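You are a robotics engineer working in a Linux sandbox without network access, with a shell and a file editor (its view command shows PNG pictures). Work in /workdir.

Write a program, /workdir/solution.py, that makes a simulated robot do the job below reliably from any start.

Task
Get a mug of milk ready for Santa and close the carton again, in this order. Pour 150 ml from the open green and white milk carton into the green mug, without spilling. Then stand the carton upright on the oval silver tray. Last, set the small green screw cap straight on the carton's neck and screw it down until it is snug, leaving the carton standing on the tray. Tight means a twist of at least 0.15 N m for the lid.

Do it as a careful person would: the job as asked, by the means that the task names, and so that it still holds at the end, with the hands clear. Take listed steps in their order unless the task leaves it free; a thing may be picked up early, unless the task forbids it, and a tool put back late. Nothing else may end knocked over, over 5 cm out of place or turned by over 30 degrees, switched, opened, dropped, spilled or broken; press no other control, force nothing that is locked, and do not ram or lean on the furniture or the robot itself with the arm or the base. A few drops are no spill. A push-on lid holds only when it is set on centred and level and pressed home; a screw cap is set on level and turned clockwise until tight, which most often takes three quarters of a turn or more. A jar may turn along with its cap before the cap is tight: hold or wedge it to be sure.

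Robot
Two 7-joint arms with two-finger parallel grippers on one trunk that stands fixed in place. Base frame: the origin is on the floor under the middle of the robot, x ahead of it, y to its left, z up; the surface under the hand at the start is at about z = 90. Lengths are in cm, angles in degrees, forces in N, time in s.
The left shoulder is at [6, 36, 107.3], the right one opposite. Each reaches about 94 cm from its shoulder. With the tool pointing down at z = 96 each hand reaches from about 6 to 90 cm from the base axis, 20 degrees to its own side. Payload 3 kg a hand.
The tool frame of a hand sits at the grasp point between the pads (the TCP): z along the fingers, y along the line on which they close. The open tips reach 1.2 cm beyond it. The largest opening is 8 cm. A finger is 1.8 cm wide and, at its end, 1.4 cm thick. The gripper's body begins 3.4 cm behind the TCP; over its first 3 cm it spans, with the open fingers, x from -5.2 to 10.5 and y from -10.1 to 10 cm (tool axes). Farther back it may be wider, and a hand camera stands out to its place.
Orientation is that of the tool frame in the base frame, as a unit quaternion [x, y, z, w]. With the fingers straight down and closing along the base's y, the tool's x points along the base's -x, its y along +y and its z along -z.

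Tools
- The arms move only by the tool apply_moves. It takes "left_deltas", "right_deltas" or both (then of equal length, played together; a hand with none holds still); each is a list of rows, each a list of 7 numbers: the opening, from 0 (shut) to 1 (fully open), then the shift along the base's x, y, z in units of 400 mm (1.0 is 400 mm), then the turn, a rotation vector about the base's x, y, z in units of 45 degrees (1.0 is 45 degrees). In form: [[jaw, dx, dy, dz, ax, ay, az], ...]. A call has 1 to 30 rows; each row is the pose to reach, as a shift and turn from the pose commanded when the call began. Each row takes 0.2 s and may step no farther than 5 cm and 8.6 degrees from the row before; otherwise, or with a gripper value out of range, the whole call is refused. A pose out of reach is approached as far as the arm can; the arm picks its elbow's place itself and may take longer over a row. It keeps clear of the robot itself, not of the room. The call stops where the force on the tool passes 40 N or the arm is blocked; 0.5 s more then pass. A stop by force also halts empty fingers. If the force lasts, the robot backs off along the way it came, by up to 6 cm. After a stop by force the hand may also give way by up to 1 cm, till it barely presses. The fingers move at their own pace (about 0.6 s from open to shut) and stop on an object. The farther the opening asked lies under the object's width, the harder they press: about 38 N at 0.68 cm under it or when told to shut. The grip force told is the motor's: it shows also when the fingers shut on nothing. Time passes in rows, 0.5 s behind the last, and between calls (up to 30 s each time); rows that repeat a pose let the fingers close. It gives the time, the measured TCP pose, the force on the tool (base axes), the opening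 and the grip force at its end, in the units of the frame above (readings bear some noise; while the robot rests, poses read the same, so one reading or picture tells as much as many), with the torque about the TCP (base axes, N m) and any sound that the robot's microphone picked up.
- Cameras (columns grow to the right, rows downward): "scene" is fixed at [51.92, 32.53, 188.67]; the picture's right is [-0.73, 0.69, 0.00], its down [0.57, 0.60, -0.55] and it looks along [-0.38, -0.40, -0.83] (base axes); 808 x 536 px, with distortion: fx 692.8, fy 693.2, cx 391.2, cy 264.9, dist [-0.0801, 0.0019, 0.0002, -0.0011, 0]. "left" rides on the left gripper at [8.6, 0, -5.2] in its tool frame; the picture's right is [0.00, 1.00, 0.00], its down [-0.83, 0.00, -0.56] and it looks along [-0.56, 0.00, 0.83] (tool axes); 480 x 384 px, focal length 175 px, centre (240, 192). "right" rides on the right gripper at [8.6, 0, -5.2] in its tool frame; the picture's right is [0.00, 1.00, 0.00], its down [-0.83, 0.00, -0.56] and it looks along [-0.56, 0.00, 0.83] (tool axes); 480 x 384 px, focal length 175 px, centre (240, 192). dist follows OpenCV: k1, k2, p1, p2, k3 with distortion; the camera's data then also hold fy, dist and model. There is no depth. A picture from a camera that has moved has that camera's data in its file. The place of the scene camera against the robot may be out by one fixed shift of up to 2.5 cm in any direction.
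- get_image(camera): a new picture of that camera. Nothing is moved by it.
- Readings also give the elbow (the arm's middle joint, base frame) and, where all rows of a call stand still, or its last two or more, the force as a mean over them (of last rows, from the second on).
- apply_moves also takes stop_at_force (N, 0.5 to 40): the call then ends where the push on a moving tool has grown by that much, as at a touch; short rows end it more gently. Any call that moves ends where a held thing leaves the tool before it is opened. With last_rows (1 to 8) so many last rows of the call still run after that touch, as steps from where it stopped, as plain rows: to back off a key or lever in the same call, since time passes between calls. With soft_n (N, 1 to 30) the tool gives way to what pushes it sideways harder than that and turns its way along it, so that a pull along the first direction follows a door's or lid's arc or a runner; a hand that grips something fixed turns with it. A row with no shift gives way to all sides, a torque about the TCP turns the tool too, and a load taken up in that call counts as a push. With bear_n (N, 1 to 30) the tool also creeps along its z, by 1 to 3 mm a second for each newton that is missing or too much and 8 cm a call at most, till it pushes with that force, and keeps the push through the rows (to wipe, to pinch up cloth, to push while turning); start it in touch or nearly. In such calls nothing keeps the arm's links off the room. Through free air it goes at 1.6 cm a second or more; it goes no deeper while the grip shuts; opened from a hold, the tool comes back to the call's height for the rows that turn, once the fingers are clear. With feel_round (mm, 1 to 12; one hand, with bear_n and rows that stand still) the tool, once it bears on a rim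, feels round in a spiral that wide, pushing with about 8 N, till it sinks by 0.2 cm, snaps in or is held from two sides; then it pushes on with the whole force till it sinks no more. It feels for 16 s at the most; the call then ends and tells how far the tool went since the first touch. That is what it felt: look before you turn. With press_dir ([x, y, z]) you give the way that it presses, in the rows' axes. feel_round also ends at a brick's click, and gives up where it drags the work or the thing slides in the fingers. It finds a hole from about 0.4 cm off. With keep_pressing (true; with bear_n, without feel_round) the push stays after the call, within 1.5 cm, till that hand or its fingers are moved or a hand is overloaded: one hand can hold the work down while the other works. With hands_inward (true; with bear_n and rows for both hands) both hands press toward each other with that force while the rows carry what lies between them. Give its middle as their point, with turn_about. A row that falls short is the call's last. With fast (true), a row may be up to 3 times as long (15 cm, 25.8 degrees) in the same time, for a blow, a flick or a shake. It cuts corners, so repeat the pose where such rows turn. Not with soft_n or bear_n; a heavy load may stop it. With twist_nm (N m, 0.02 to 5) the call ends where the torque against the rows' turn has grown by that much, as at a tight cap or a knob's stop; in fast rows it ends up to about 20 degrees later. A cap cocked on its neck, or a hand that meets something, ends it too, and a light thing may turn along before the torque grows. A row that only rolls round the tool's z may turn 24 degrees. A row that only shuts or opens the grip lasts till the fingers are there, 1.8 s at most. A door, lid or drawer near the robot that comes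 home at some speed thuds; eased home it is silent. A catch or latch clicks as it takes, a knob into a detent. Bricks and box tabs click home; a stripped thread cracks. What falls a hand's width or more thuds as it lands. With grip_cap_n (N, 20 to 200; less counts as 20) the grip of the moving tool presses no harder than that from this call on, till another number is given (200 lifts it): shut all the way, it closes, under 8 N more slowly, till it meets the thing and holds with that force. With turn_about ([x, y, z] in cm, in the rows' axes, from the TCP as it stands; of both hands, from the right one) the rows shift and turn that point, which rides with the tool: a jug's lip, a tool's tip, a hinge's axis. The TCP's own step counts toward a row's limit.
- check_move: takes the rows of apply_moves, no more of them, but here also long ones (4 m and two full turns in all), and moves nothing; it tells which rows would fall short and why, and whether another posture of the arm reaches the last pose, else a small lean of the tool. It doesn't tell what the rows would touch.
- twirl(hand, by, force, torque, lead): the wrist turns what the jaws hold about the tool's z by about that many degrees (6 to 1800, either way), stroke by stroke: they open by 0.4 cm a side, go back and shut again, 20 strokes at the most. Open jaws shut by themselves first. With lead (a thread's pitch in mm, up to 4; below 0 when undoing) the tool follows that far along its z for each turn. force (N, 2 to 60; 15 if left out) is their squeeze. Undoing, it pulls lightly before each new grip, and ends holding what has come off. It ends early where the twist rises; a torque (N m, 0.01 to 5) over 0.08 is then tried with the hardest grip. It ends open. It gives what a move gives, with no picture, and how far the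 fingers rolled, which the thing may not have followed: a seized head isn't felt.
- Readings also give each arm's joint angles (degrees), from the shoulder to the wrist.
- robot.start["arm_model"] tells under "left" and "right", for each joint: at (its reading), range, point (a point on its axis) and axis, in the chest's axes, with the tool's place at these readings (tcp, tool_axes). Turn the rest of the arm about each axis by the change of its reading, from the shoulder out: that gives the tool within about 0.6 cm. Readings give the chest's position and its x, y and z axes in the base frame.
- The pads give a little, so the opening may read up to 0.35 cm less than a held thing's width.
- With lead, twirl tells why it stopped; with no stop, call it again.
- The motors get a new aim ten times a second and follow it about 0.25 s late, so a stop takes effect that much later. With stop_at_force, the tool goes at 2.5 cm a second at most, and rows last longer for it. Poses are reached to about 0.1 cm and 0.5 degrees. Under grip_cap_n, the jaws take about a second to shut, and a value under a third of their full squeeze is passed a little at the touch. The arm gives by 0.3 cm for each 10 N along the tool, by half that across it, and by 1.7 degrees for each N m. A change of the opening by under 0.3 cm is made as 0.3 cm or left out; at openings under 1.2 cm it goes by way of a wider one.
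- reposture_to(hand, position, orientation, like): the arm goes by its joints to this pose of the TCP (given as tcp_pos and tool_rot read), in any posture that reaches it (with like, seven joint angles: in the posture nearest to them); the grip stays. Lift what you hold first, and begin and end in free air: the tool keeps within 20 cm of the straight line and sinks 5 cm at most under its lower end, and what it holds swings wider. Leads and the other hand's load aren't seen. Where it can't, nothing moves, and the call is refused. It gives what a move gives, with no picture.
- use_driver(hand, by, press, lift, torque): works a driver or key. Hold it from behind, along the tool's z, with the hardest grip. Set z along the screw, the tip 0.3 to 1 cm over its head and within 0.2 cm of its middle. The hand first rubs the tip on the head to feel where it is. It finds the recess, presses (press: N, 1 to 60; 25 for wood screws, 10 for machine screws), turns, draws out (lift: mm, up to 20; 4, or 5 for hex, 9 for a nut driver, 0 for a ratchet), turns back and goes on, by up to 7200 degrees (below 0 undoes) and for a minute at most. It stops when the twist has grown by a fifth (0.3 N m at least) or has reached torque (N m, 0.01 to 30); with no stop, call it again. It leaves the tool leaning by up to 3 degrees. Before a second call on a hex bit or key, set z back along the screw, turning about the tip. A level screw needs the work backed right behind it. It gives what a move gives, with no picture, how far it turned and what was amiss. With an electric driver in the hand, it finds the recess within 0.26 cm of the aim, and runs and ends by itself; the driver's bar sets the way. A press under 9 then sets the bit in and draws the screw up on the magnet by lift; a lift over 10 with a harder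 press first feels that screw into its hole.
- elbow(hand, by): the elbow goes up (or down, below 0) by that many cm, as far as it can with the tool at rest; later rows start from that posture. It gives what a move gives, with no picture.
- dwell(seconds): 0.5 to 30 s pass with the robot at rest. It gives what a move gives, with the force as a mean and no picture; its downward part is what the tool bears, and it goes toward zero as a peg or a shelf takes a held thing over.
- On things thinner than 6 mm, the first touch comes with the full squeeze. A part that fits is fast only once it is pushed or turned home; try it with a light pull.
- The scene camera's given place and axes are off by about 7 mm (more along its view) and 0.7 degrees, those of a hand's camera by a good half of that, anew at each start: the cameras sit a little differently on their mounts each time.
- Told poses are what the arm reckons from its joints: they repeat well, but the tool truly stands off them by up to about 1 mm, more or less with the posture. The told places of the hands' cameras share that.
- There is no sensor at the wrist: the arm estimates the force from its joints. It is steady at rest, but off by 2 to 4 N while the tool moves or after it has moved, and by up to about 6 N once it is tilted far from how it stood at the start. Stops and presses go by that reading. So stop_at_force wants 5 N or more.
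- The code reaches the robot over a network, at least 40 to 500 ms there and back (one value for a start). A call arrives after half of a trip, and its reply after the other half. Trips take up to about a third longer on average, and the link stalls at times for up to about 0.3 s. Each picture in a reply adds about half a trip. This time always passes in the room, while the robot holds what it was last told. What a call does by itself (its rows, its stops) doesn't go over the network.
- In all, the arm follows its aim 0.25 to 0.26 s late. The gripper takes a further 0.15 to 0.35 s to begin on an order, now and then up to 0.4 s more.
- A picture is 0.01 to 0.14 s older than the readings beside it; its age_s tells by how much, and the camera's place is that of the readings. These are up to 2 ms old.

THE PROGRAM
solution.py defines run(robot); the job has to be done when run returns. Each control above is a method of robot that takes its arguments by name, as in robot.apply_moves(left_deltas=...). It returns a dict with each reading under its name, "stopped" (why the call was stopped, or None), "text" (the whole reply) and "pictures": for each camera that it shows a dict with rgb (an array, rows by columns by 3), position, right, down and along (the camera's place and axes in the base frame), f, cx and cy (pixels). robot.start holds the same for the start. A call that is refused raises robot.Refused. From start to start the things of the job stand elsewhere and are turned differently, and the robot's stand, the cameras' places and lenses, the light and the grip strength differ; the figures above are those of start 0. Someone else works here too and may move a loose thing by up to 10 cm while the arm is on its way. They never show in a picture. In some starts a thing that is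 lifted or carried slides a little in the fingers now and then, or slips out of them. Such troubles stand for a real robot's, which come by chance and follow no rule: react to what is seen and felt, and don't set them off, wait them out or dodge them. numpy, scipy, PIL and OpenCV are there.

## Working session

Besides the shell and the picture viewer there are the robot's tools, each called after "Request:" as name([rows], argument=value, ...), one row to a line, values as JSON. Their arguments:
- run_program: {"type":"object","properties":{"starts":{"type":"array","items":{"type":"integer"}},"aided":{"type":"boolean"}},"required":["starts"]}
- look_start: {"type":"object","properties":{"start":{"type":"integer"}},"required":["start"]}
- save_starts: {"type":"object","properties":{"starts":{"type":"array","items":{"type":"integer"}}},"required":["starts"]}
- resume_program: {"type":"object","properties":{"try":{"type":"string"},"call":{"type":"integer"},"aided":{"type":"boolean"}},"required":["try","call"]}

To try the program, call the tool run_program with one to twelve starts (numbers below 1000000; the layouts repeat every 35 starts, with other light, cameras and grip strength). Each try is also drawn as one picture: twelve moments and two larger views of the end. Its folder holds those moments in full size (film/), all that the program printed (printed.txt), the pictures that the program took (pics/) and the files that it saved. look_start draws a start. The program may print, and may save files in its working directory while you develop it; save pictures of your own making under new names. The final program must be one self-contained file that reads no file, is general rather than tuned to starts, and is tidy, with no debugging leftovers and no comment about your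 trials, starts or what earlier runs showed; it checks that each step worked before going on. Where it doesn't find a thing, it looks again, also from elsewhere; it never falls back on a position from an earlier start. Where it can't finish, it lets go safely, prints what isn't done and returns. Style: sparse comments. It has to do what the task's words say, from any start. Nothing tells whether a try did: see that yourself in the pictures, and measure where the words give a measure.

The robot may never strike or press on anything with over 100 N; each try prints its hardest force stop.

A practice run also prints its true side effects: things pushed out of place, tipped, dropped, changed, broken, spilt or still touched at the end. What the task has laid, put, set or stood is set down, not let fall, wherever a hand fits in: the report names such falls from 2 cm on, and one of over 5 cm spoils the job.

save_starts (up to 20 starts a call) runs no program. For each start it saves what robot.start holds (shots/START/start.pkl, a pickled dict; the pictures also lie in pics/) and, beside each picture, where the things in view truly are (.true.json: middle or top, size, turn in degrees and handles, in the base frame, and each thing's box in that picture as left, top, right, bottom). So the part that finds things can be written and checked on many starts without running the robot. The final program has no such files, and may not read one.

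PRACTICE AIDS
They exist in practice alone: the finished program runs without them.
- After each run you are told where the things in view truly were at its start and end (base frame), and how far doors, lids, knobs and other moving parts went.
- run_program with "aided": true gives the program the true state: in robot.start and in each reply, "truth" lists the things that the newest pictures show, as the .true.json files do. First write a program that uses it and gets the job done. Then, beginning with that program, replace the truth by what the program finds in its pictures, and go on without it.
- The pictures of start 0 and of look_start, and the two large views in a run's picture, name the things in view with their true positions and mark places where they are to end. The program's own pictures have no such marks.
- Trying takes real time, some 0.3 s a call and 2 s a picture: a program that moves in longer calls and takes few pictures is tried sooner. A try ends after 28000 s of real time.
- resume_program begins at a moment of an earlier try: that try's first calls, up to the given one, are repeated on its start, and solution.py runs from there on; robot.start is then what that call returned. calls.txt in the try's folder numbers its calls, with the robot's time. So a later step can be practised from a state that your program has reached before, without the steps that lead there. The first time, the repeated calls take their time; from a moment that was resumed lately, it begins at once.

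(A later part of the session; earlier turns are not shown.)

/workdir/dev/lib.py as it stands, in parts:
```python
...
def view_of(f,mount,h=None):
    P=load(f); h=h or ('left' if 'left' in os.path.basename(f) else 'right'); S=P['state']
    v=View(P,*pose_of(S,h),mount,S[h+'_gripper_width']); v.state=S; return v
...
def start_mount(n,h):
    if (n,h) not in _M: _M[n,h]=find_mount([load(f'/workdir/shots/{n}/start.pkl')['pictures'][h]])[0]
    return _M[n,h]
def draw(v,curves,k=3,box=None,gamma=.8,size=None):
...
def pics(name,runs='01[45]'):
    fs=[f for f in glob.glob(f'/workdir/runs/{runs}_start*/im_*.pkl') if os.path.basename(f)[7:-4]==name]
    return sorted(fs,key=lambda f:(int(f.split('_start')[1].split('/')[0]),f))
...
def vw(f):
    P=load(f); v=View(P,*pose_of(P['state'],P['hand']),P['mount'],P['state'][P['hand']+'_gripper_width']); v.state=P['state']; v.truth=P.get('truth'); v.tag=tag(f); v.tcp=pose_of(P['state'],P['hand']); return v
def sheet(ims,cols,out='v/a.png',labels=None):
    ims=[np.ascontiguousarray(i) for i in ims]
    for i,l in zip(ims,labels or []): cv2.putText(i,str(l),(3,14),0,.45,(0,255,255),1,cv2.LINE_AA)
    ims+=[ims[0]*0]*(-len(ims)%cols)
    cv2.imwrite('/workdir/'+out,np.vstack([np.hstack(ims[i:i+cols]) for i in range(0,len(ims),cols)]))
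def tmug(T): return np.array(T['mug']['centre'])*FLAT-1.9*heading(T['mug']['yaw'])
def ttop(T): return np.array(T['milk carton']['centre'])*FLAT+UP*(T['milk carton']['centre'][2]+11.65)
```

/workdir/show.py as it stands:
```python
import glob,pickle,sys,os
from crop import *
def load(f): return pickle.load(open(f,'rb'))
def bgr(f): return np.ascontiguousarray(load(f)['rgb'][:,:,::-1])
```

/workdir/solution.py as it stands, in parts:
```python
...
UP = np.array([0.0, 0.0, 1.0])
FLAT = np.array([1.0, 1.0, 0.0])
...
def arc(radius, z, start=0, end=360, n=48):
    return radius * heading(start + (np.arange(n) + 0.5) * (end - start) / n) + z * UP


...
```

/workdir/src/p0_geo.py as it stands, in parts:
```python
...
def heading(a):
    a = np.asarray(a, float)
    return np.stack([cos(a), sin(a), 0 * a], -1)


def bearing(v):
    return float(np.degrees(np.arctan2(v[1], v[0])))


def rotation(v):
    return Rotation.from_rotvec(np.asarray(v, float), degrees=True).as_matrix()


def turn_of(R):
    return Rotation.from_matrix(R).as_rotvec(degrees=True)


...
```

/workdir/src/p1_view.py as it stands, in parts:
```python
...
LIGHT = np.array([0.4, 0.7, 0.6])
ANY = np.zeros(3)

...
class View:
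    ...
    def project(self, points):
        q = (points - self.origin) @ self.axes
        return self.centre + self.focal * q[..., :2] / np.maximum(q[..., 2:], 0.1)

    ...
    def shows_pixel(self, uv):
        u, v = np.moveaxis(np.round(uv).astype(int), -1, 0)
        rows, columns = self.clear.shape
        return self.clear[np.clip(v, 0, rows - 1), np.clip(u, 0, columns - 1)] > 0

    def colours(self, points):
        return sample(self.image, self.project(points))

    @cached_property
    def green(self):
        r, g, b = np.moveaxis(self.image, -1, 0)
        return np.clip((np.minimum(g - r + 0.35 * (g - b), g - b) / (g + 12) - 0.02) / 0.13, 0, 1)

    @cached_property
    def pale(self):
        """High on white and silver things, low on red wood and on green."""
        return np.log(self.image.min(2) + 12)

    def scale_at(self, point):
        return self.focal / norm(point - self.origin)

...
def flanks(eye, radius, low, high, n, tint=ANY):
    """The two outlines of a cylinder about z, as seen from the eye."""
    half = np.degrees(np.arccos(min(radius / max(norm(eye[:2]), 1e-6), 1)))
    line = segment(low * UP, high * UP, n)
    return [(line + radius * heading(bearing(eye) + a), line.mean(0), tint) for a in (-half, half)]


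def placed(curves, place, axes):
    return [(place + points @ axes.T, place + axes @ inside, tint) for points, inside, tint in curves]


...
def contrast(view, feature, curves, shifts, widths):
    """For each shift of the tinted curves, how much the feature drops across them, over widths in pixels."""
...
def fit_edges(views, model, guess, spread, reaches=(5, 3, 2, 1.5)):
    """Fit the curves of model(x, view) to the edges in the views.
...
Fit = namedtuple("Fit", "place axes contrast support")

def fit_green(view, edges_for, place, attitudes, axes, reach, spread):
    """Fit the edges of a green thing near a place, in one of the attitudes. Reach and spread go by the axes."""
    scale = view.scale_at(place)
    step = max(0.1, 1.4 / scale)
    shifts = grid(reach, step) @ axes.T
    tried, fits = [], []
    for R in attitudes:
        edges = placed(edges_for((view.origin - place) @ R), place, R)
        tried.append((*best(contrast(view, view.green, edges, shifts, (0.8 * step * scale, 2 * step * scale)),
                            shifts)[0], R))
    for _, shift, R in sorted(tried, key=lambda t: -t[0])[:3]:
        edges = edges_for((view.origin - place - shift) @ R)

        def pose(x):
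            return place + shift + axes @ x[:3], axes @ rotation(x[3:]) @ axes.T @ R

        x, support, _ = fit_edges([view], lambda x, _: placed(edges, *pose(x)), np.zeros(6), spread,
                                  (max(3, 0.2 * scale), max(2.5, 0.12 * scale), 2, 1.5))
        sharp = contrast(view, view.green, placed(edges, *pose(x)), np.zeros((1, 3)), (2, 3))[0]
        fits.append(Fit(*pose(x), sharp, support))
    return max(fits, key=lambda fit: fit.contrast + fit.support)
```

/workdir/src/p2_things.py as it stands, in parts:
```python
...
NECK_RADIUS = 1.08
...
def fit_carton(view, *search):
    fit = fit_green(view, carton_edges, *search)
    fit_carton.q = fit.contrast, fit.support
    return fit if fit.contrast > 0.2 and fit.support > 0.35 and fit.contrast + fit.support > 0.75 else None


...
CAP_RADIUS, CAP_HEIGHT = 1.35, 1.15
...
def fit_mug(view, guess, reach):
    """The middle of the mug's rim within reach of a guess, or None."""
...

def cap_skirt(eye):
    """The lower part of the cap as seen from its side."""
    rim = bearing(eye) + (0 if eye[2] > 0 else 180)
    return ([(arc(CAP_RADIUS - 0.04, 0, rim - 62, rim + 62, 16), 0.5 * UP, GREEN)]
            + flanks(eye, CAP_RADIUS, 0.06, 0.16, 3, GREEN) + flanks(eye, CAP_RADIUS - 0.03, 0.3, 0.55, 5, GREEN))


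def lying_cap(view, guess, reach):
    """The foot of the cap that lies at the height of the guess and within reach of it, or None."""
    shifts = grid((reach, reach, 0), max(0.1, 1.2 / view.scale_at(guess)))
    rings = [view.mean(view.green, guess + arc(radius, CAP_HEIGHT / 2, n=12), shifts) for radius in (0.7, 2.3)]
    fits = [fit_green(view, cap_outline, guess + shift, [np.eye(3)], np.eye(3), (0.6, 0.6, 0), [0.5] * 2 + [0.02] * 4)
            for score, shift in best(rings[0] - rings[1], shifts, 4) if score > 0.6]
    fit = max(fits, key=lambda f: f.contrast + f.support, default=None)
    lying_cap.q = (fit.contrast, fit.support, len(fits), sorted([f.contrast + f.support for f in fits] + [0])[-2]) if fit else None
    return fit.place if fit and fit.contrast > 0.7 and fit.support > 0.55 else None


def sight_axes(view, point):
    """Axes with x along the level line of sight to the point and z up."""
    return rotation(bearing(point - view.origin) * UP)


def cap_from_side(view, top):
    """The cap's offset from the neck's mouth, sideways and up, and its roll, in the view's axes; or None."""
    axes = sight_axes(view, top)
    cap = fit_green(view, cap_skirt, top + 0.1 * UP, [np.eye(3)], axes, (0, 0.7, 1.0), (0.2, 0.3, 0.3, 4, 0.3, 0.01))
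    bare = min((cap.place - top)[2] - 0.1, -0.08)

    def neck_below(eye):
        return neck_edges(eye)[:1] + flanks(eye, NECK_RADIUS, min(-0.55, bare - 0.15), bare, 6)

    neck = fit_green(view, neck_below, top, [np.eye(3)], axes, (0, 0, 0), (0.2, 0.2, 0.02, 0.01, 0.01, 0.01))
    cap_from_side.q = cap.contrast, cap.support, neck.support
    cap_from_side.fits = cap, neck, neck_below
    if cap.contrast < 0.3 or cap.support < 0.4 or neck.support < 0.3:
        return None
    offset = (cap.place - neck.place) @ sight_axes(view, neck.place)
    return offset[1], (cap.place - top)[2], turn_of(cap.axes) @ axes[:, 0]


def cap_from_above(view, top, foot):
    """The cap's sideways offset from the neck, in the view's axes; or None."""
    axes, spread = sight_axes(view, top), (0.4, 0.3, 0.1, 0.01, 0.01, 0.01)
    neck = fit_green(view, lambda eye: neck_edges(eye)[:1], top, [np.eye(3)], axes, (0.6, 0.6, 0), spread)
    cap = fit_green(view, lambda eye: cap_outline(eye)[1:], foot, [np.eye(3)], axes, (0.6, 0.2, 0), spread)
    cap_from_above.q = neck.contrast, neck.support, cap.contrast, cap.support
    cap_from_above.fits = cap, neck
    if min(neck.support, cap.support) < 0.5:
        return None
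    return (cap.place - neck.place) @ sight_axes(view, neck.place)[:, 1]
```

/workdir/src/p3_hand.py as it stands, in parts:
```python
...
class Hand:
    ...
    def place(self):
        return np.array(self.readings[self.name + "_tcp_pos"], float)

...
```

```bash
cd /workdir && cat > dev/t4.py <<'E'
from lib import *
ims=[];lab=[]
for fl in pics('over_l')[1::2]+pics('seat_l')[:6]:
    l=vw(fl); T=l.truth; top=ttop(T)*FLAT+115.16*UP
    uv=l.project(top)
    ims.append(draw(l,[],box=(uv[0],uv[1],48),size=310,gamma=.7)); lab.append(l.tag)
print(l.origin-top, l.scale_at(top))
sheet(ims,6,labels=lab)
E
python3 dev/t4.py
```

```text
[0.979 5.376 0.075] 31.96774716767125
```

View /workdir/v/a.png

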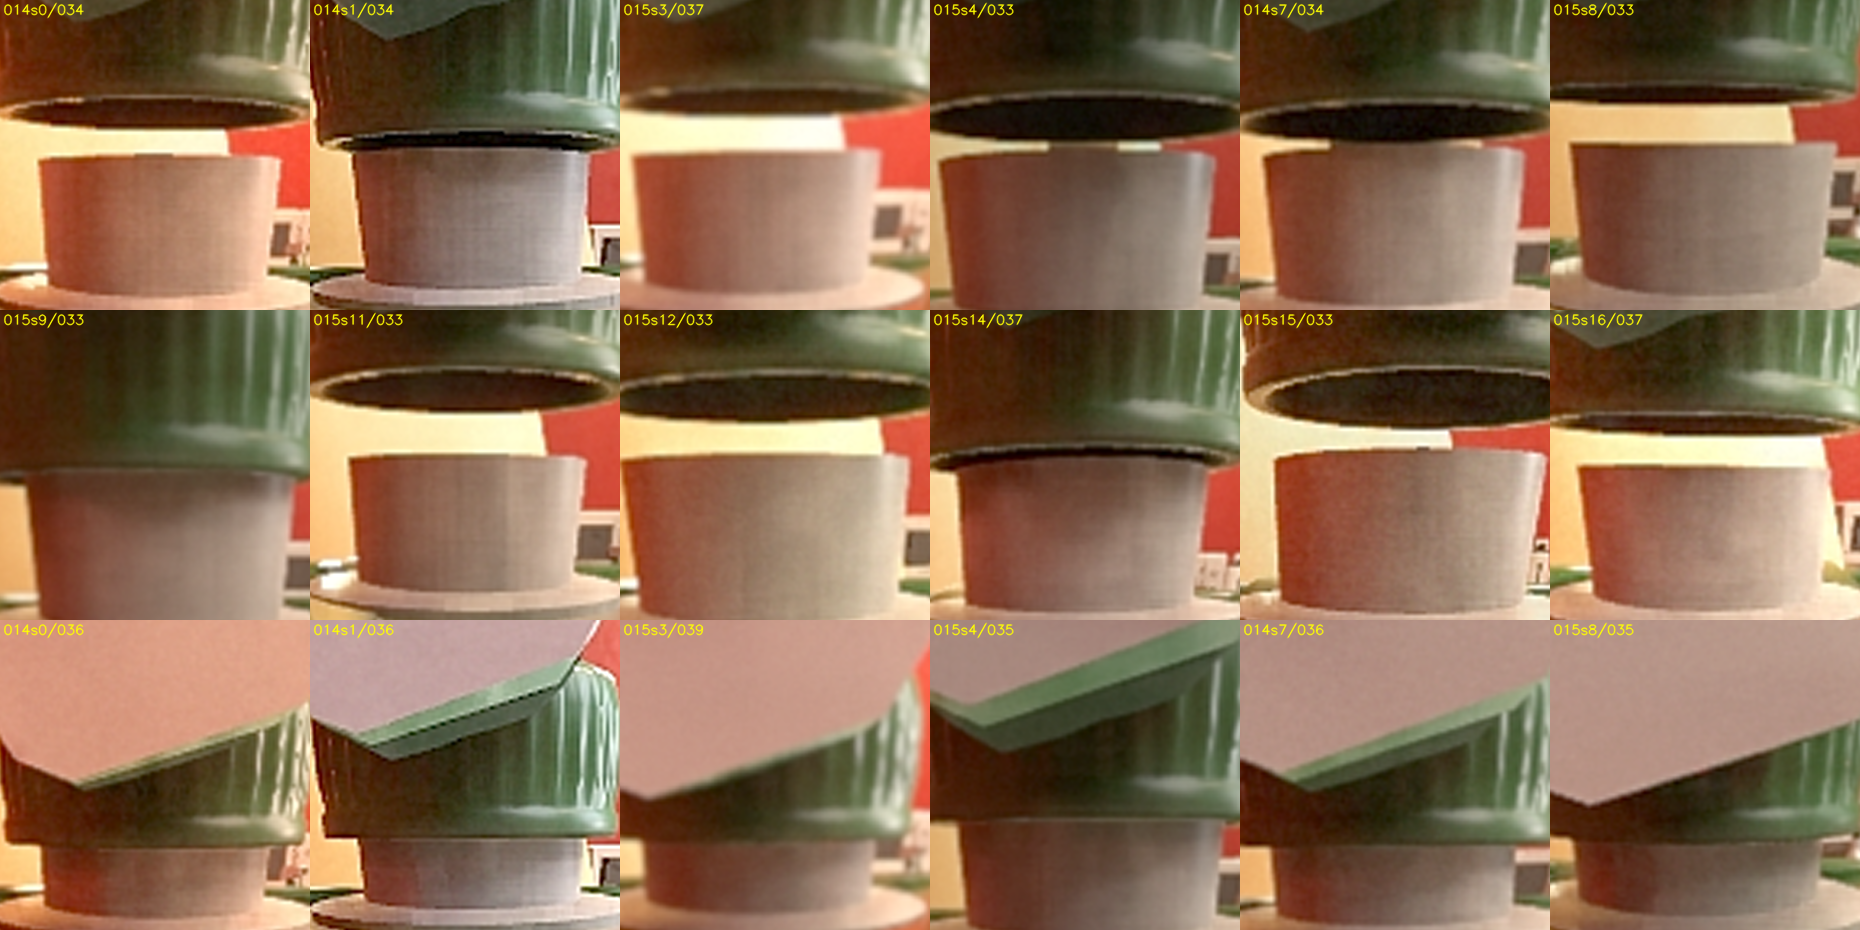

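```bash
cd /workdir && python3 - <<'E'
import re
p=open('src/p1_view.py').read()
p=p.replace('''ANY = np.zeros(3)''','''DARK = np.array([-1.0, -0.2, 0.0])
ANY = np.zeros(3)''')
p=p.replace('''    def scale_at(self''','''    @cached_property
    def red(self):
        return np.log(self.image[..., 0] + 12)

    def scale_at(self''')
p=p.replace('''def fit_green(view, edges_for, place, attitudes, axes, reach, spread):
    """Fit the edges of a green thing near a place, in one of the attitudes. Reach and spread go by the axes."""''','''def fit_thing(view, feature, edges_for, place, attitudes, axes, reach, spread):
    """Fit the edges of a thing near a place, in one of the attitudes. Reach and spread go by the axes."""''')
p=p.replace('contrast(view, view.green, edges,','contrast(view, feature, edges,').replace('contrast(view, view.green, placed(','contrast(view, feature, placed(')
p=p.replace('\n\n\n\nFit =','\n\n\nFit =')
open('src/p1_view.py','w').write(p)
p=open('src/p2_things.py').read()
p=p.replace('fit_green(view, ','fit_thing(view, view.green, ')
a=p.index('def cap_skirt'); b=p.index('def lying_cap')
p=p[:a]+'''def cap_skirt(eye):
    """The lower part of the cap as seen from its side."""
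    rim = bearing(eye) + (0 if eye[2] > 0 else 180)
    return ([(arc(CAP_RADIUS - 0.06, 0, rim - 70, rim + 70, 20), 0.5 * UP, DARK)]
            + flanks(eye, CAP_RADIUS, 0.08, 0.16, 3, DARK) + flanks(eye, CAP_RADIUS - 0.03, 0.3, 0.55, 5, DARK))


'''+p[b:]
a=p.index('def cap_from_side'); b=p.index('def cap_from_above')
p=p[:a]+'''def cap_from_side(view, top, foot):
    """The cap's offset from the neck's mouth, sideways and up, and its roll, in the view's axes; or None."""
    axes = sight_axes(view, top)
    cap = fit_thing(view, view.red, cap_skirt, foot, [np.eye(3)], axes, (0, 0.6, 0.7), (0.2, 0.3, 0.3, 4, 1, 0.01))
    height = (cap.place - top)[2]
    bare = flanks(view.origin - top, NECK_RADIUS, -0.85, min(height - 0.15, -0.1), 10)
    x, support, _ = fit_edges([view], lambda x, _: placed(bare, top + axes[:, :2] @ x, np.eye(3)), (0, 0), (0.1, 0.2))
    cap_from_side.q = cap.contrast, cap.support, support, *x
    cap_from_side.fits = cap, placed(bare, top + axes[:, :2] @ x, np.eye(3))
    if cap.contrast < 0.4 or cap.support < 0.5:
        return None
    neck = top + axes[:, :2] @ x * (support > 0.5)
    return (cap.place - neck) @ sight_axes(view, neck)[:, 1], height, turn_of(cap.axes) @ axes[:, 0]


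'''+p[b:]
open('src/p2_things.py','w').write(p)
E
cat > dev/t3.py <<'E'
from lib import *
ims=[];lab=[]; np.set_printoptions(precision=2)
for fl in pics('over_l')+pics('seat_l'):
    n=int(os.path.basename(fl)[3:6]); fr=glob.glob(os.path.dirname(fl)+f'/im_{n-1:03d}_*')[0]
    l,r=vw(fl),vw(fr); T=l.truth; top=ttop(T)*FLAT+115.16*UP; p,R=l.tcp
    c=fit_carton(l,top,[rotation(T['milk carton']['yaw']*UP)],R,(.5,0,.5),(.4,.1,.3,.5,.3,.5))
    if c is None: c=Fit(top,0,0,0)
    foot=np.array(T['lid']['centre'])-.57*UP
    s=cap_from_side(l,c.place,c.place*FLAT+(r.tcp[0][2]-1.55)*UP); 
    a=cap_from_above(r,c.place,c.place+UP*(s[1] if s else .3))
    print(l.tag,fl[-10:-4],'side',s and np.array(s),np.array(cap_from_side.q),'above',a and round(a,2),np.array(cap_from_above.q),'truth',((foot-top)@sight_axes(l,top))[:2],round(r.tcp[0][2]-c.place[2]-s[1],2) if s else '')
    if len(ims)<24 and n%3!=1:
        cap,neck=cap_from_side.fits
        ims.append(draw(l,placed(cap_skirt((l.origin-cap.place)@cap.axes),*cap[:2])+neck,size=310)); lab.append(l.tag)
sheet(ims,6,labels=lab)
E
python3 dev/t3.py
```

```text
014s0/032 over_l side [0.03 0.75 0.  ] [ 0.88  0.97  1.    0.13 -0.02] above 0.05 [0.96 1.   0.78 0.92] truth [0. 0.] 1.76
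014s0/034 over_l side [0.06 0.31 0.35] [0.82 0.92 1.   0.13 0.02] above 0.04 [0.96 1.   0.87 1.  ] truth [0. 0.] 1.78
014s1/032 over_l side [-0.01  0.61 -0.28] [0.91 0.91 0.85 0.06 0.01] above 0.03 [0.96 1.   0.77 1.  ] truth [0. 0.] 1.86
014s1/034 over_l side [-0.02  0.14  0.77] [0.73 0.67 0.85 0.07 0.01] above 0.02 [0.96 1.   0.96 1.  ] truth [0. 0.] 1.77
015s3/035 over_l side [ 0.08  0.65 -0.16] [ 0.84  0.88  0.5  -0.05  0.12] above 0.1 [0.95 1.   0.82 1.  ] truth [-0.08 -0.12] 1.63
015s3/037 over_l side [-0.03  0.35 -0.29] [ 0.84  0.89  0.65 -0.04  0.13] above -0.01 [0.96 1.   0.83 1.  ] truth [ 0.02 -0.1 ] 1.67
015s4/031 over_l side [-0.04  0.7  -0.11] [ 0.9   1.    1.    0.12 -0.02] above 0.08 [0.96 1.   0.76 1.  ] truth [-0.1  -0.02] 1.73
015s4/033 over_l side [-0.04  0.23 -0.09] [ 0.86  0.92  1.    0.12 -0.02] above 0.07 [0.96 1.   0.89 1.  ] truth [-0.1  -0.02] 1.73
014s7/032 over_l side [-0.01  0.72 -0.33] [ 0.96  1.    1.    0.16 -0.04] above 0.05 [0.96 1.   0.73 0.92] truth [0. 0.] 1.7
014s7/034 over_l side [-0.01  0.2  -0.33] [ 0.82  0.94  1.    0.16 -0.03] above 0.04 [0.96 1.   0.85 1.  ] truth [0. 0.] 1.65
015s8/031 over_l side [0.09 0.8  0.09] [ 0.95  0.94  0.95  0.02 -0.  ] above 0.03 [0.96 1.   0.79 0.83] truth [0. 0.] 1.63
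015s8/033 over_l side [0.18 0.29 0.11] [ 0.95  0.94  0.95  0.02 -0.  ] above -0.0 [0.96 1.   0.92 1.  ] truth [0.08 0.12] 1.62
015s9/031 over_l side [ 0.14  0.29 -0.08] [ 0.92  0.92  0.95  0.12 -0.03] above 0.03 [0.96 1.   0.81 0.93] truth [-0.01  0.1 ] 2.14
015s9/033 over_l side [ 0.19 -0.05  2.32] [ 0.62  0.56  0.95  0.1  -0.03] above 0.01 [0.96 1.   0.88 1.  ] truth [-0.01  0.1 ] 2.19
015s11/031 over_l side [ 0.02  0.84 -0.  ] [ 0.94  1.    1.    0.1  -0.02] above 0.07 [0.96 1.   0.8  1.  ] truth [-0.1  -0.02] 1.6
015s11/033 over_l side [ 0.03  0.43 -0.  ] [ 0.87  0.92  0.95  0.06 -0.  ] above 0.07 [0.96 1.   0.88 1.  ] truth [0. 0.] 1.6
015s12/031 over_l side [-0.05  0.79 -0.71] [0.86 1.   1.   0.08 0.02] above 0.04 [0.96 1.   0.8  0.92] truth [0. 0.] 1.64
015s12/033 over_l side [-0.05  0.34 -0.75] [0.86 0.86 1.   0.08 0.02] above 0.04 [0.96 1.   0.89 1.  ] truth [0. 0.] 1.64
015s14/035 over_l side [ 0.05  0.39 -0.06] [0.93 0.97 1.   0.16 0.03] above -0.02 [0.96 1.   0.89 1.  ] truth [0.1  0.02] 1.91
015s14/037 over_l side [ 0.05  0.15 -0.85] [0.48 0.61 0.95 0.15 0.02] above 0.09 [0.96 1.   0.89 1.  ] truth [-0.1  -0.02] 1.8
015s15/031 over_l side [-0.1  0.8  0.4] [ 0.89  1.    1.    0.19 -0.11] above -0.04 [0.96 1.   0.8  1.  ] truth [0. 0.] 1.62
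015s15/033 over_l side [-0.12  0.36 -0.04] [ 0.79  0.94  1.    0.2  -0.1 ] above -0.06 [0.96 1.   0.88 1.  ] truth [0. 0.] 1.64
015s16/035 over_l side [0.01 0.68 0.1 ] [0.89 0.85 0.75 0.02 0.01] above 0.1 [0.96 1.   0.76 1.  ] truth [-0.1  -0.01] 1.69
015s16/037 over_l side [0.02 0.27 0.05] [0.88 0.89 0.75 0.02 0.  ] above -0.0 [0.95 1.   0.83 1.  ] truth [0. 0.] 1.68
014s0/036 seat_l side [ 0.09 -0.45  0.06] [ 0.65  0.89  1.    0.13 -0.06] above -0.0 [0.96 1.   0.96 1.  ] truth [0. 0.] 1.8
014s1/036 seat_l side [ 0.01 -0.46  0.19] [ 0.7   0.89  1.    0.14 -0.04] above -0.0 [0.96 1.   0.96 1.  ] truth [0. 0.] 1.88
015s3/039 seat_l side [ 0.07 -0.51  4.04] [ 0.56  0.5   0.6  -0.07  0.1 ] above 0.02 [0.91 0.83 0.96 1.  ] truth [0. 0.] 1.74
015s4/035 seat_l side [ 0.03 -0.17  0.25] [0.55 0.75 1.   0.1  0.01] above 0.01 [0.96 1.   0.96 1.  ] truth [ 0.02 -0.1 ] 1.53
014s7/036 seat_l side [ 0.02 -0.45 -0.37] [ 0.67  0.78  0.95  0.16 -0.04] above -0.0 [0.96 1.   0.96 1.  ] truth [0. 0.] 1.68
015s8/035 seat_l side [ 0.01 -0.46 -0.16] [ 0.68  0.89  0.95  0.03 -0.01] above 0.01 [0.96 1.   0.96 1.  ] truth [0. 0.] 1.65
015s9/035 seat_l side [ 0.   -0.42 -0.33] [ 0.72  0.92  1.    0.12 -0.04] above -0.01 [0.96 1.   0.96 1.  ] truth [0. 0.] 2.15
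015s11/035 seat_l side [ 0.1  -0.43  0.36] [0.67 0.75 1.   0.1  0.01] above -0.0 [0.96 1.   0.96 1.  ] truth [0. 0.] 1.61
015s12/035 seat_l side [ 0.01 -0.42 -0.17] [0.54 0.69 0.9  0.09 0.01] above 0.0 [0.96 1.   0.96 1.  ] truth [0. 0.] 1.68
015s14/039 seat_l side None [ 0.4   0.72  0.55 -0.09  0.04] above 0.11 [0.95 0.75 0.89 1.  ] truth [0. 0.] 
015s15/035 seat_l side [-0.02 -0.43 -0.26] [ 0.66  0.92  0.65 -0.03 -0.07] above -0.01 [0.96 1.   0.96 1.  ] truth [-0.03  0.1 ] 1.68
015s16/039 seat_l side [ 0.12 -0.5   0.67] [0.65 0.86 0.85 0.05 0.  ] above 0.0 [0.92 0.89 0.96 1.  ] truth [0. 0.] 1.74
```

View /workdir/v/a.png

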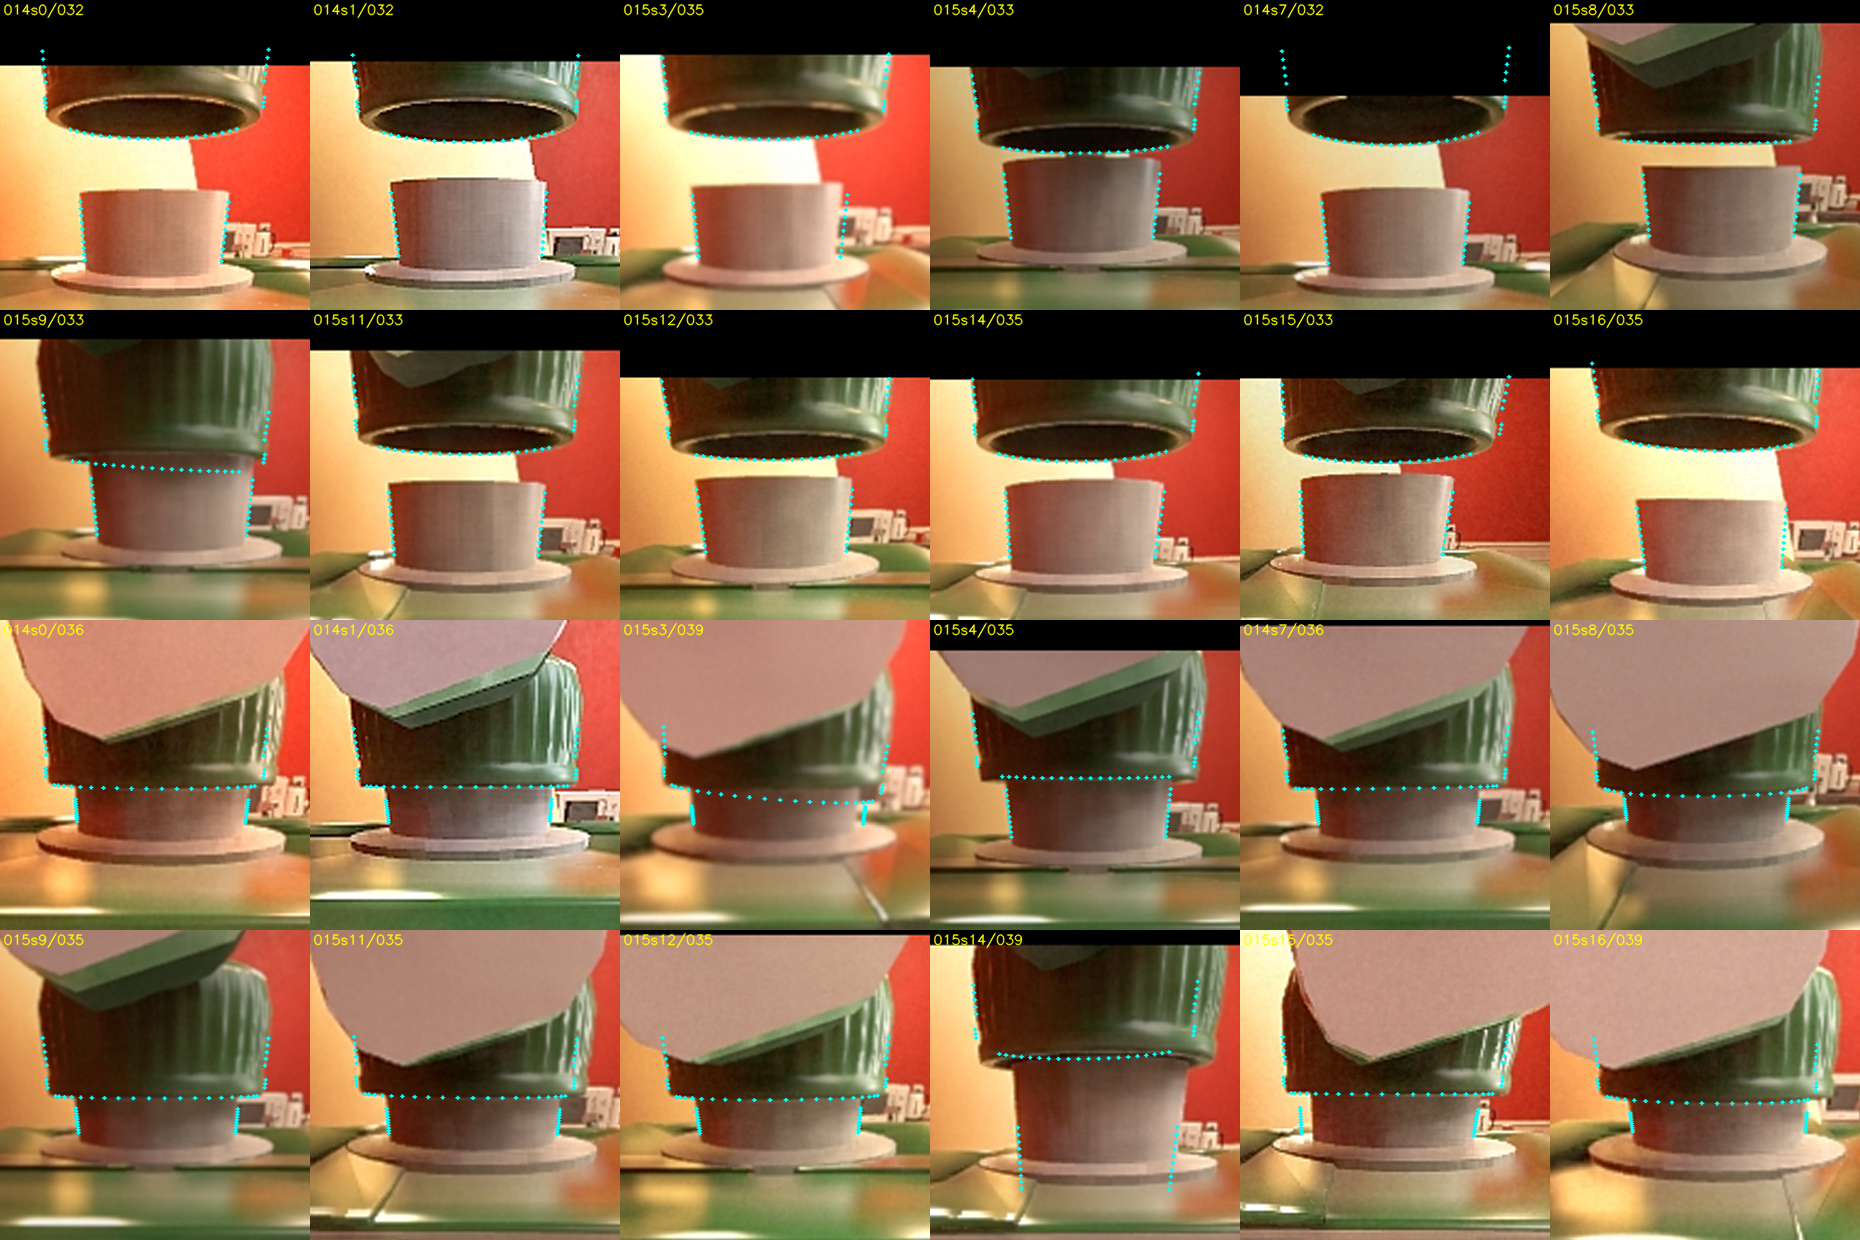

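```bash
cd /workdir && ls runs/008_start13 | tr '\n' ' '; cat > dev/t4.py <<'E'
from lib import *
ims=[];lab=[]
for fl in pics('watch')[:12]:
    l=vw(fl); m=tmug(l.truth)+MUG_RIM*UP
    uv=l.project(m-2*UP)
    ims.append(draw(l,[],box=(uv[0],uv[1],75),size=310,gamma=.7)); lab.append(l.tag)
fs=sorted(glob.glob('runs/008_start13/*right*.pkl')); print(len(fs))
for f in fs[::max(1,len(fs)//12)][:12]:
    v=view_of(f,start_mount(13,'right'),'right'); ims.append(cv2.resize(v.picture['rgb'][:,48:432,::-1],(310,310))); lab.append(os.path.basename(f))
sheet(ims,6,labels=lab)
E
python3 dev/t4.py
```

```text
calls.txt film film.png im_001_right.pkl im_002_right89.pkl im_003_left89.pkl im_004_right90.pkl im_005_left90.pkl im_006_right91.pkl im_007_left91.pkl im_008_right92.pkl im_009_left92.pkl im_010_right93.pkl im_011_left93.pkl im_012_right94.pkl im_013_left94.pkl im_014_right95.pkl im_015_left95.pkl im_016_scene.pkl im_017_right.pkl pics printed.txt solution.py 9
```

View /workdir/v/a.png

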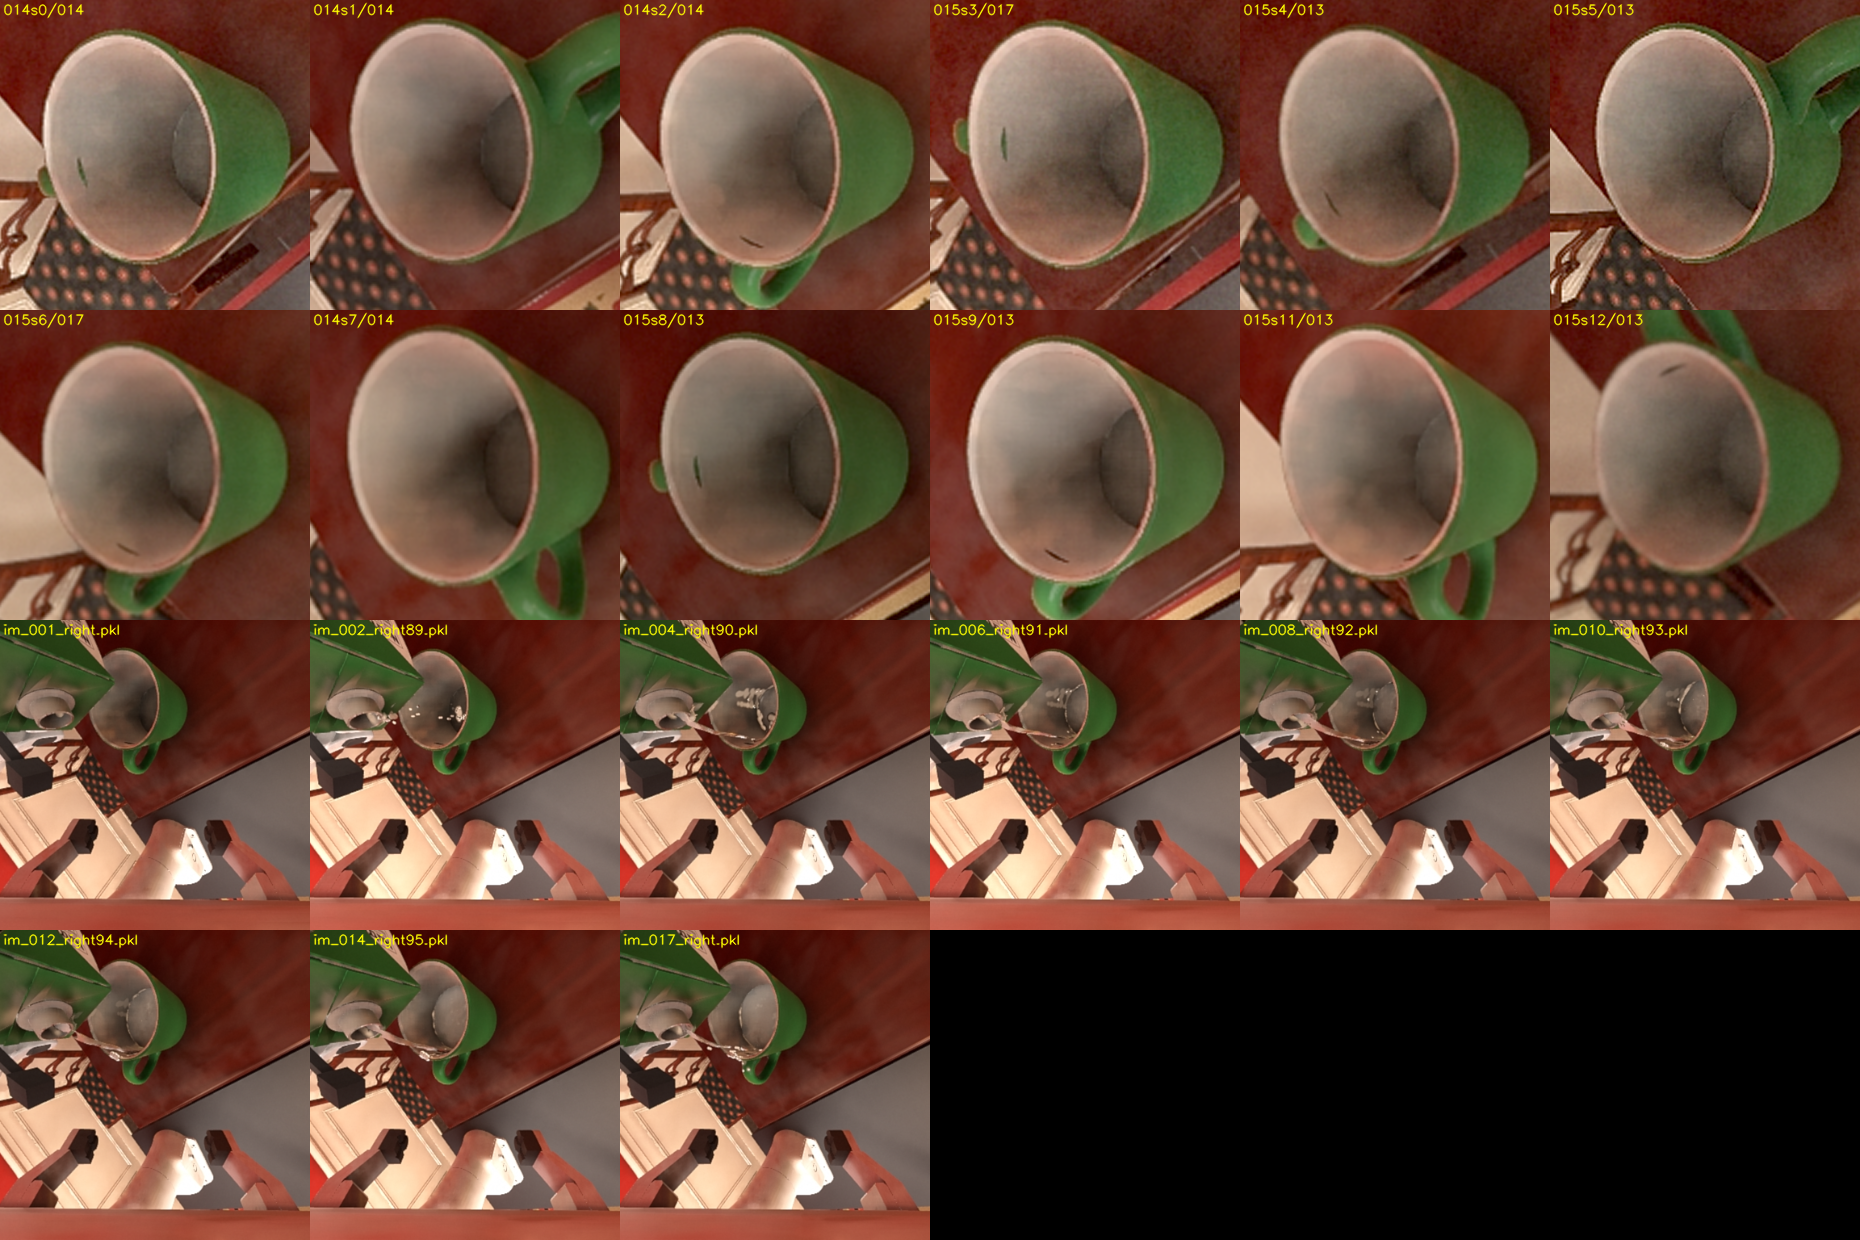

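```bash
cd /workdir && cat src/e5.py | head -60; cat runs/008_start13/printed.txt | cut -c1-200 | head -20; cat > dev/t4.py <<'E'
from lib import *
ims=[];lab=[]
fs=sorted(glob.glob('runs/008_start13/*right*.pkl'))
m=None
for f in fs:
    v=view_of(f,start_mount(13,'right'),'right')
    if m is None:
        import json
        T={t['name']:t for t in json.load(open(glob.glob('shots/13/*scene*.true.json')[0] if glob.glob('shots/13/*scene*.true.json') else glob.glob('shots/13/pics/*scene*.true.json')[0]))['things']} if 0 else None
        st=load('dev/layouts.pkl'); print(type(st), st[13] if not isinstance(st,list) else st[13])
        break
E
python3 dev/t4.py
```

```text
def run(robot):
    np.set_printoptions(precision=2,suppress=True,linewidth=200)
    b=Bot(robot); b.jaw['left']=0
    m=np.array([32.5,11.2,0]); ZG=105.5
    hp=-100; d=heading(hp); a=heading(hp-90)
    lipL=np.array([113.3-ZG,0,0.6])
    def pose(tilt):
        s,cs=np.sin(np.radians(tilt)),np.cos(np.radians(tilt))
        ax=UP*cs+a*s; lo=a*cs-UP*s; R=frame(d,ax)
        z=max(23.3*cs+2.55*s+97,103.6)
        lip=m-(1.0+max(0,60-tilt)*.15)*a-0.8*d+z*UP
        return lip-0.9*lo-R@lipL,R
    v=heading(hp+150); eye=m-8.5*v+110.5*UP
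    x=heading(hp+60)
    Rr=frame(v*np.sin(np.radians(25))-UP*np.cos(np.radians(25))+.25*x,x)
    b.go('right',eye-Rr@CAM,Rr); b.look('right')
    for tilt in (89,90,91,92,93,94,95):
        b.go('left',*pose(tilt),step=1,turn=1); b.look('right',f'right{tilt}');b.look('left',f'left{tilt}')
        r=b.take(b.r.dwell(seconds=2)); print(tilt,r['left_mean force'],r['left_torque'],[l for l in r['text'].split('\n') if not l.startswith(('left_','right_','chest','time'))])
    b.look('scene'); b.look('right')
go right t=88.1 err [ 0.07 -0.05  0.04] [-0.1  0.1  0.1] q [ 21.2 -18.   52.  142.1 -16.   33.2 -50.8] F [-1.8, -0.2, -0.7] T [0.01, -0.19, 0.17] w 8.0 0.0 stop None pics [] 11.0s
go left t=89.4 err [-0.03 -0.05 -0.  ] [-0.1  0.1 -0.1] q [ 31.   -3.4 -24.6 149.9  86.2  90.8 -55.6] F [0.4, 0.7, -4.6] T [0.28, 0.01, 0.19] w 6.66 37.2 stop None pics [] 9.3s
89 [0.42, 0.66, -4.52] [0.27, 0.01, 0.19] ['head pan, tilt: [-16.3, 59.6]']
go left t=94.1 err [0.07 0.03 0.03] [ 0.4 -0.1  0. ] q [ 30.9  -3.9 -24.6 149.9  85.9  90.3 -56.3] F [-1.3, -1.3, -3.8] T [0.16, -0.11, 0.51] w 6.66 36.9 stop None pics [] 17.3s
90 [-1.23, -1.37, -3.69] [0.18, -0.11, 0.47] ['head pan, tilt: [-16.3, 59.6]']
go left t=98.7 err [-0.02  0.05  0.03] [-0.1  0.2 -0.1] q [ 30.9  -3.9 -24.6 150.   86.1  90.9 -57.2] F [-1.3, 0.3, -4.7] T [0.14, -0.07, 0.28] w 6.66 36.4 stop None pics [] 19.0s
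91 [-1.55, 0.38, -4.52] [0.15, -0.08, 0.31] ['head pan, tilt: [-16.3, 59.6]']
go left t=103.5 err [ 0.02 -0.01 -0.03] [ 0.2 -0.3 -0.1] q [ 30.9  -4.3 -24.5 150.   85.9  90.4 -58.3] F [-1.1, -1.2, -5.8] T [-0.06, -0.06, 0.28] w 6.66 37.3 stop None pics [] 20.1s
92 [-1.06, -1.5, -5.72] [-0.06, -0.06, 0.28] ['head pan, tilt: [-16.3, 59.6]']
go left t=107.9 err [-0.    0.01 -0.02] [-0.4  0.2  0.3] q [ 30.9  -4.5 -24.5 150.4  86.6  90.6 -59.1] F [-1.4, -0.9, -4.3] T [0.08, -0.16, 0.32] w 6.66 36.8 stop None pics [] 17.9s
93 [-1.1, -1.11, -4.01] [0.1, -0.17, 0.31] ['head pan, tilt: [-16.3, 59.6]']
go left t=112.7 err [0.02 0.01 0.01] [ 0.3 -0.1  0.1] q [ 30.8  -5.  -24.3 150.2  85.9  89.9 -59.5] F [-0.6, -2.2, -5.1] T [-0.07, -0.16, 0.15] w 6.66 37.1 stop None pics [] 24.2s
94 [-0.51, -2.17, -5.13] [-0.09, -0.15, 0.16] ['head pan, tilt: [-16.3, 59.6]']
go left t=117.3 err [ 0.02 -0.03  0.02] [-0.3  0.1 -0.5] q [ 30.8  -4.7 -24.4 149.9  85.8  90.8 -60.6] F [0.0, -0.1, -3.7] T [0.05, -0.04, 0.21] w 6.66 36.3 stop None pics [] 21.4s
95 [0.01, 0.0, -3.44] [0.06, -0.04, 0.21] ['head pan, tilt: [-16.3, 59.6]']
<class 'list'> {'milk carton': {'name': 'milk carton', 'centre': [28.0, -7.3, 101.6], 'size': [6.9, 6.9, 23.3], 'yaw': -128.0, 'tilt': 0, 'foot_top_z': [90.0, 113.3]}, 'mug': {'name': 'mug', 'centre': [32.5, 11.2, 94.7], 'size': [11.6, 7.8, 9.5], 'yaw': 136.0, 'tilt': 0, 'foot_top_z': [90.0, 99.5], 'handles': [[28.7, 15.0, 95.5]], 'box': [276, 0, 296, 4]}, 'silver tray': {'name': 'silver tray', 'centre': [27.4, -38.8, 91.7], 'size': [32.5, 21.2, 3.5], 'yaw': -80.0, 'tilt': 0, 'foot_top_z': [90.0, 93.5]}, 'fir garland': {'name': 'fir garland', 'centre': [58.2, -45.2, 103.3], 'size': [124.7, 33.4, 26.6], 'yaw': -90.0, 'tilt': 0, 'foot_top_z': [90.0, 116.6], 'box': [0, 35, 297, 204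]}, 'berry sprig': {'name': 'berry sprig', 'centre': [40.9, -13.5, 92.7], 'size': [12.4, 9.3, 5.5], 'yaw': -80.0, 'tilt': 4, 'foot_top_z': [89.6, 95.8], 'box': [116, 0, 181, 61]}, 'table lamp': {'name': 'table lamp', 'centre': [29.9, -59.8, 107.5], 'size': [29.0, 29.0, 35.0], 'yaw': -90.0, 'tilt': 0, 'foot_top_z': [90.0, 125.0]}}
```

```bash
cd /workdir && cat > dev/t4.py <<'E'
from lib import *
ims=[];lab=[]
fs=sorted(glob.glob('runs/008_start13/*right*.pkl'))
m=None;ref=None
for f in fs:
    v=view_of(f,start_mount(13,'right'),'right')
    if m is None: m=fit_mug(v,np.array([33.87,9.88,0]),1); print(m,fit_mug.q)
    far=bearing(m-v.origin); zs=np.arange(99.5,89.5,-.05); an=far+np.arange(-75,75.1,1)
    P=m*FLAT+3.45*heading(an)[None]+zs[:,None,None]*UP
    u=v.colours(P)
    if ref is None: ref=u
    a=np.clip(255*(u[:,:,::-1]/255*1.6)**.8,0,255).astype(np.uint8); d=np.clip(128+200*np.log((u+8)/(ref+8))[:,:,::-1],0,255).astype(np.uint8)
    im=np.vstack([cv2.resize(a,(310,300)),cv2.resize(d,(310,300))])
    for z in range(90,100): cv2.putText(im,str(z),(0,int((99.5-z)*30)+4),0,.35,(0,255,0))
    ims.append(im); lab.append(os.path.basename(f))
sheet(ims,5,labels=lab)
E
python3 dev/t4.py
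```

```text
[33.734 10.053 99.499] (np.float64(0.7293366534344387), np.float64(0.8), np.float64(1.0), np.float32(1.0), 1)
```

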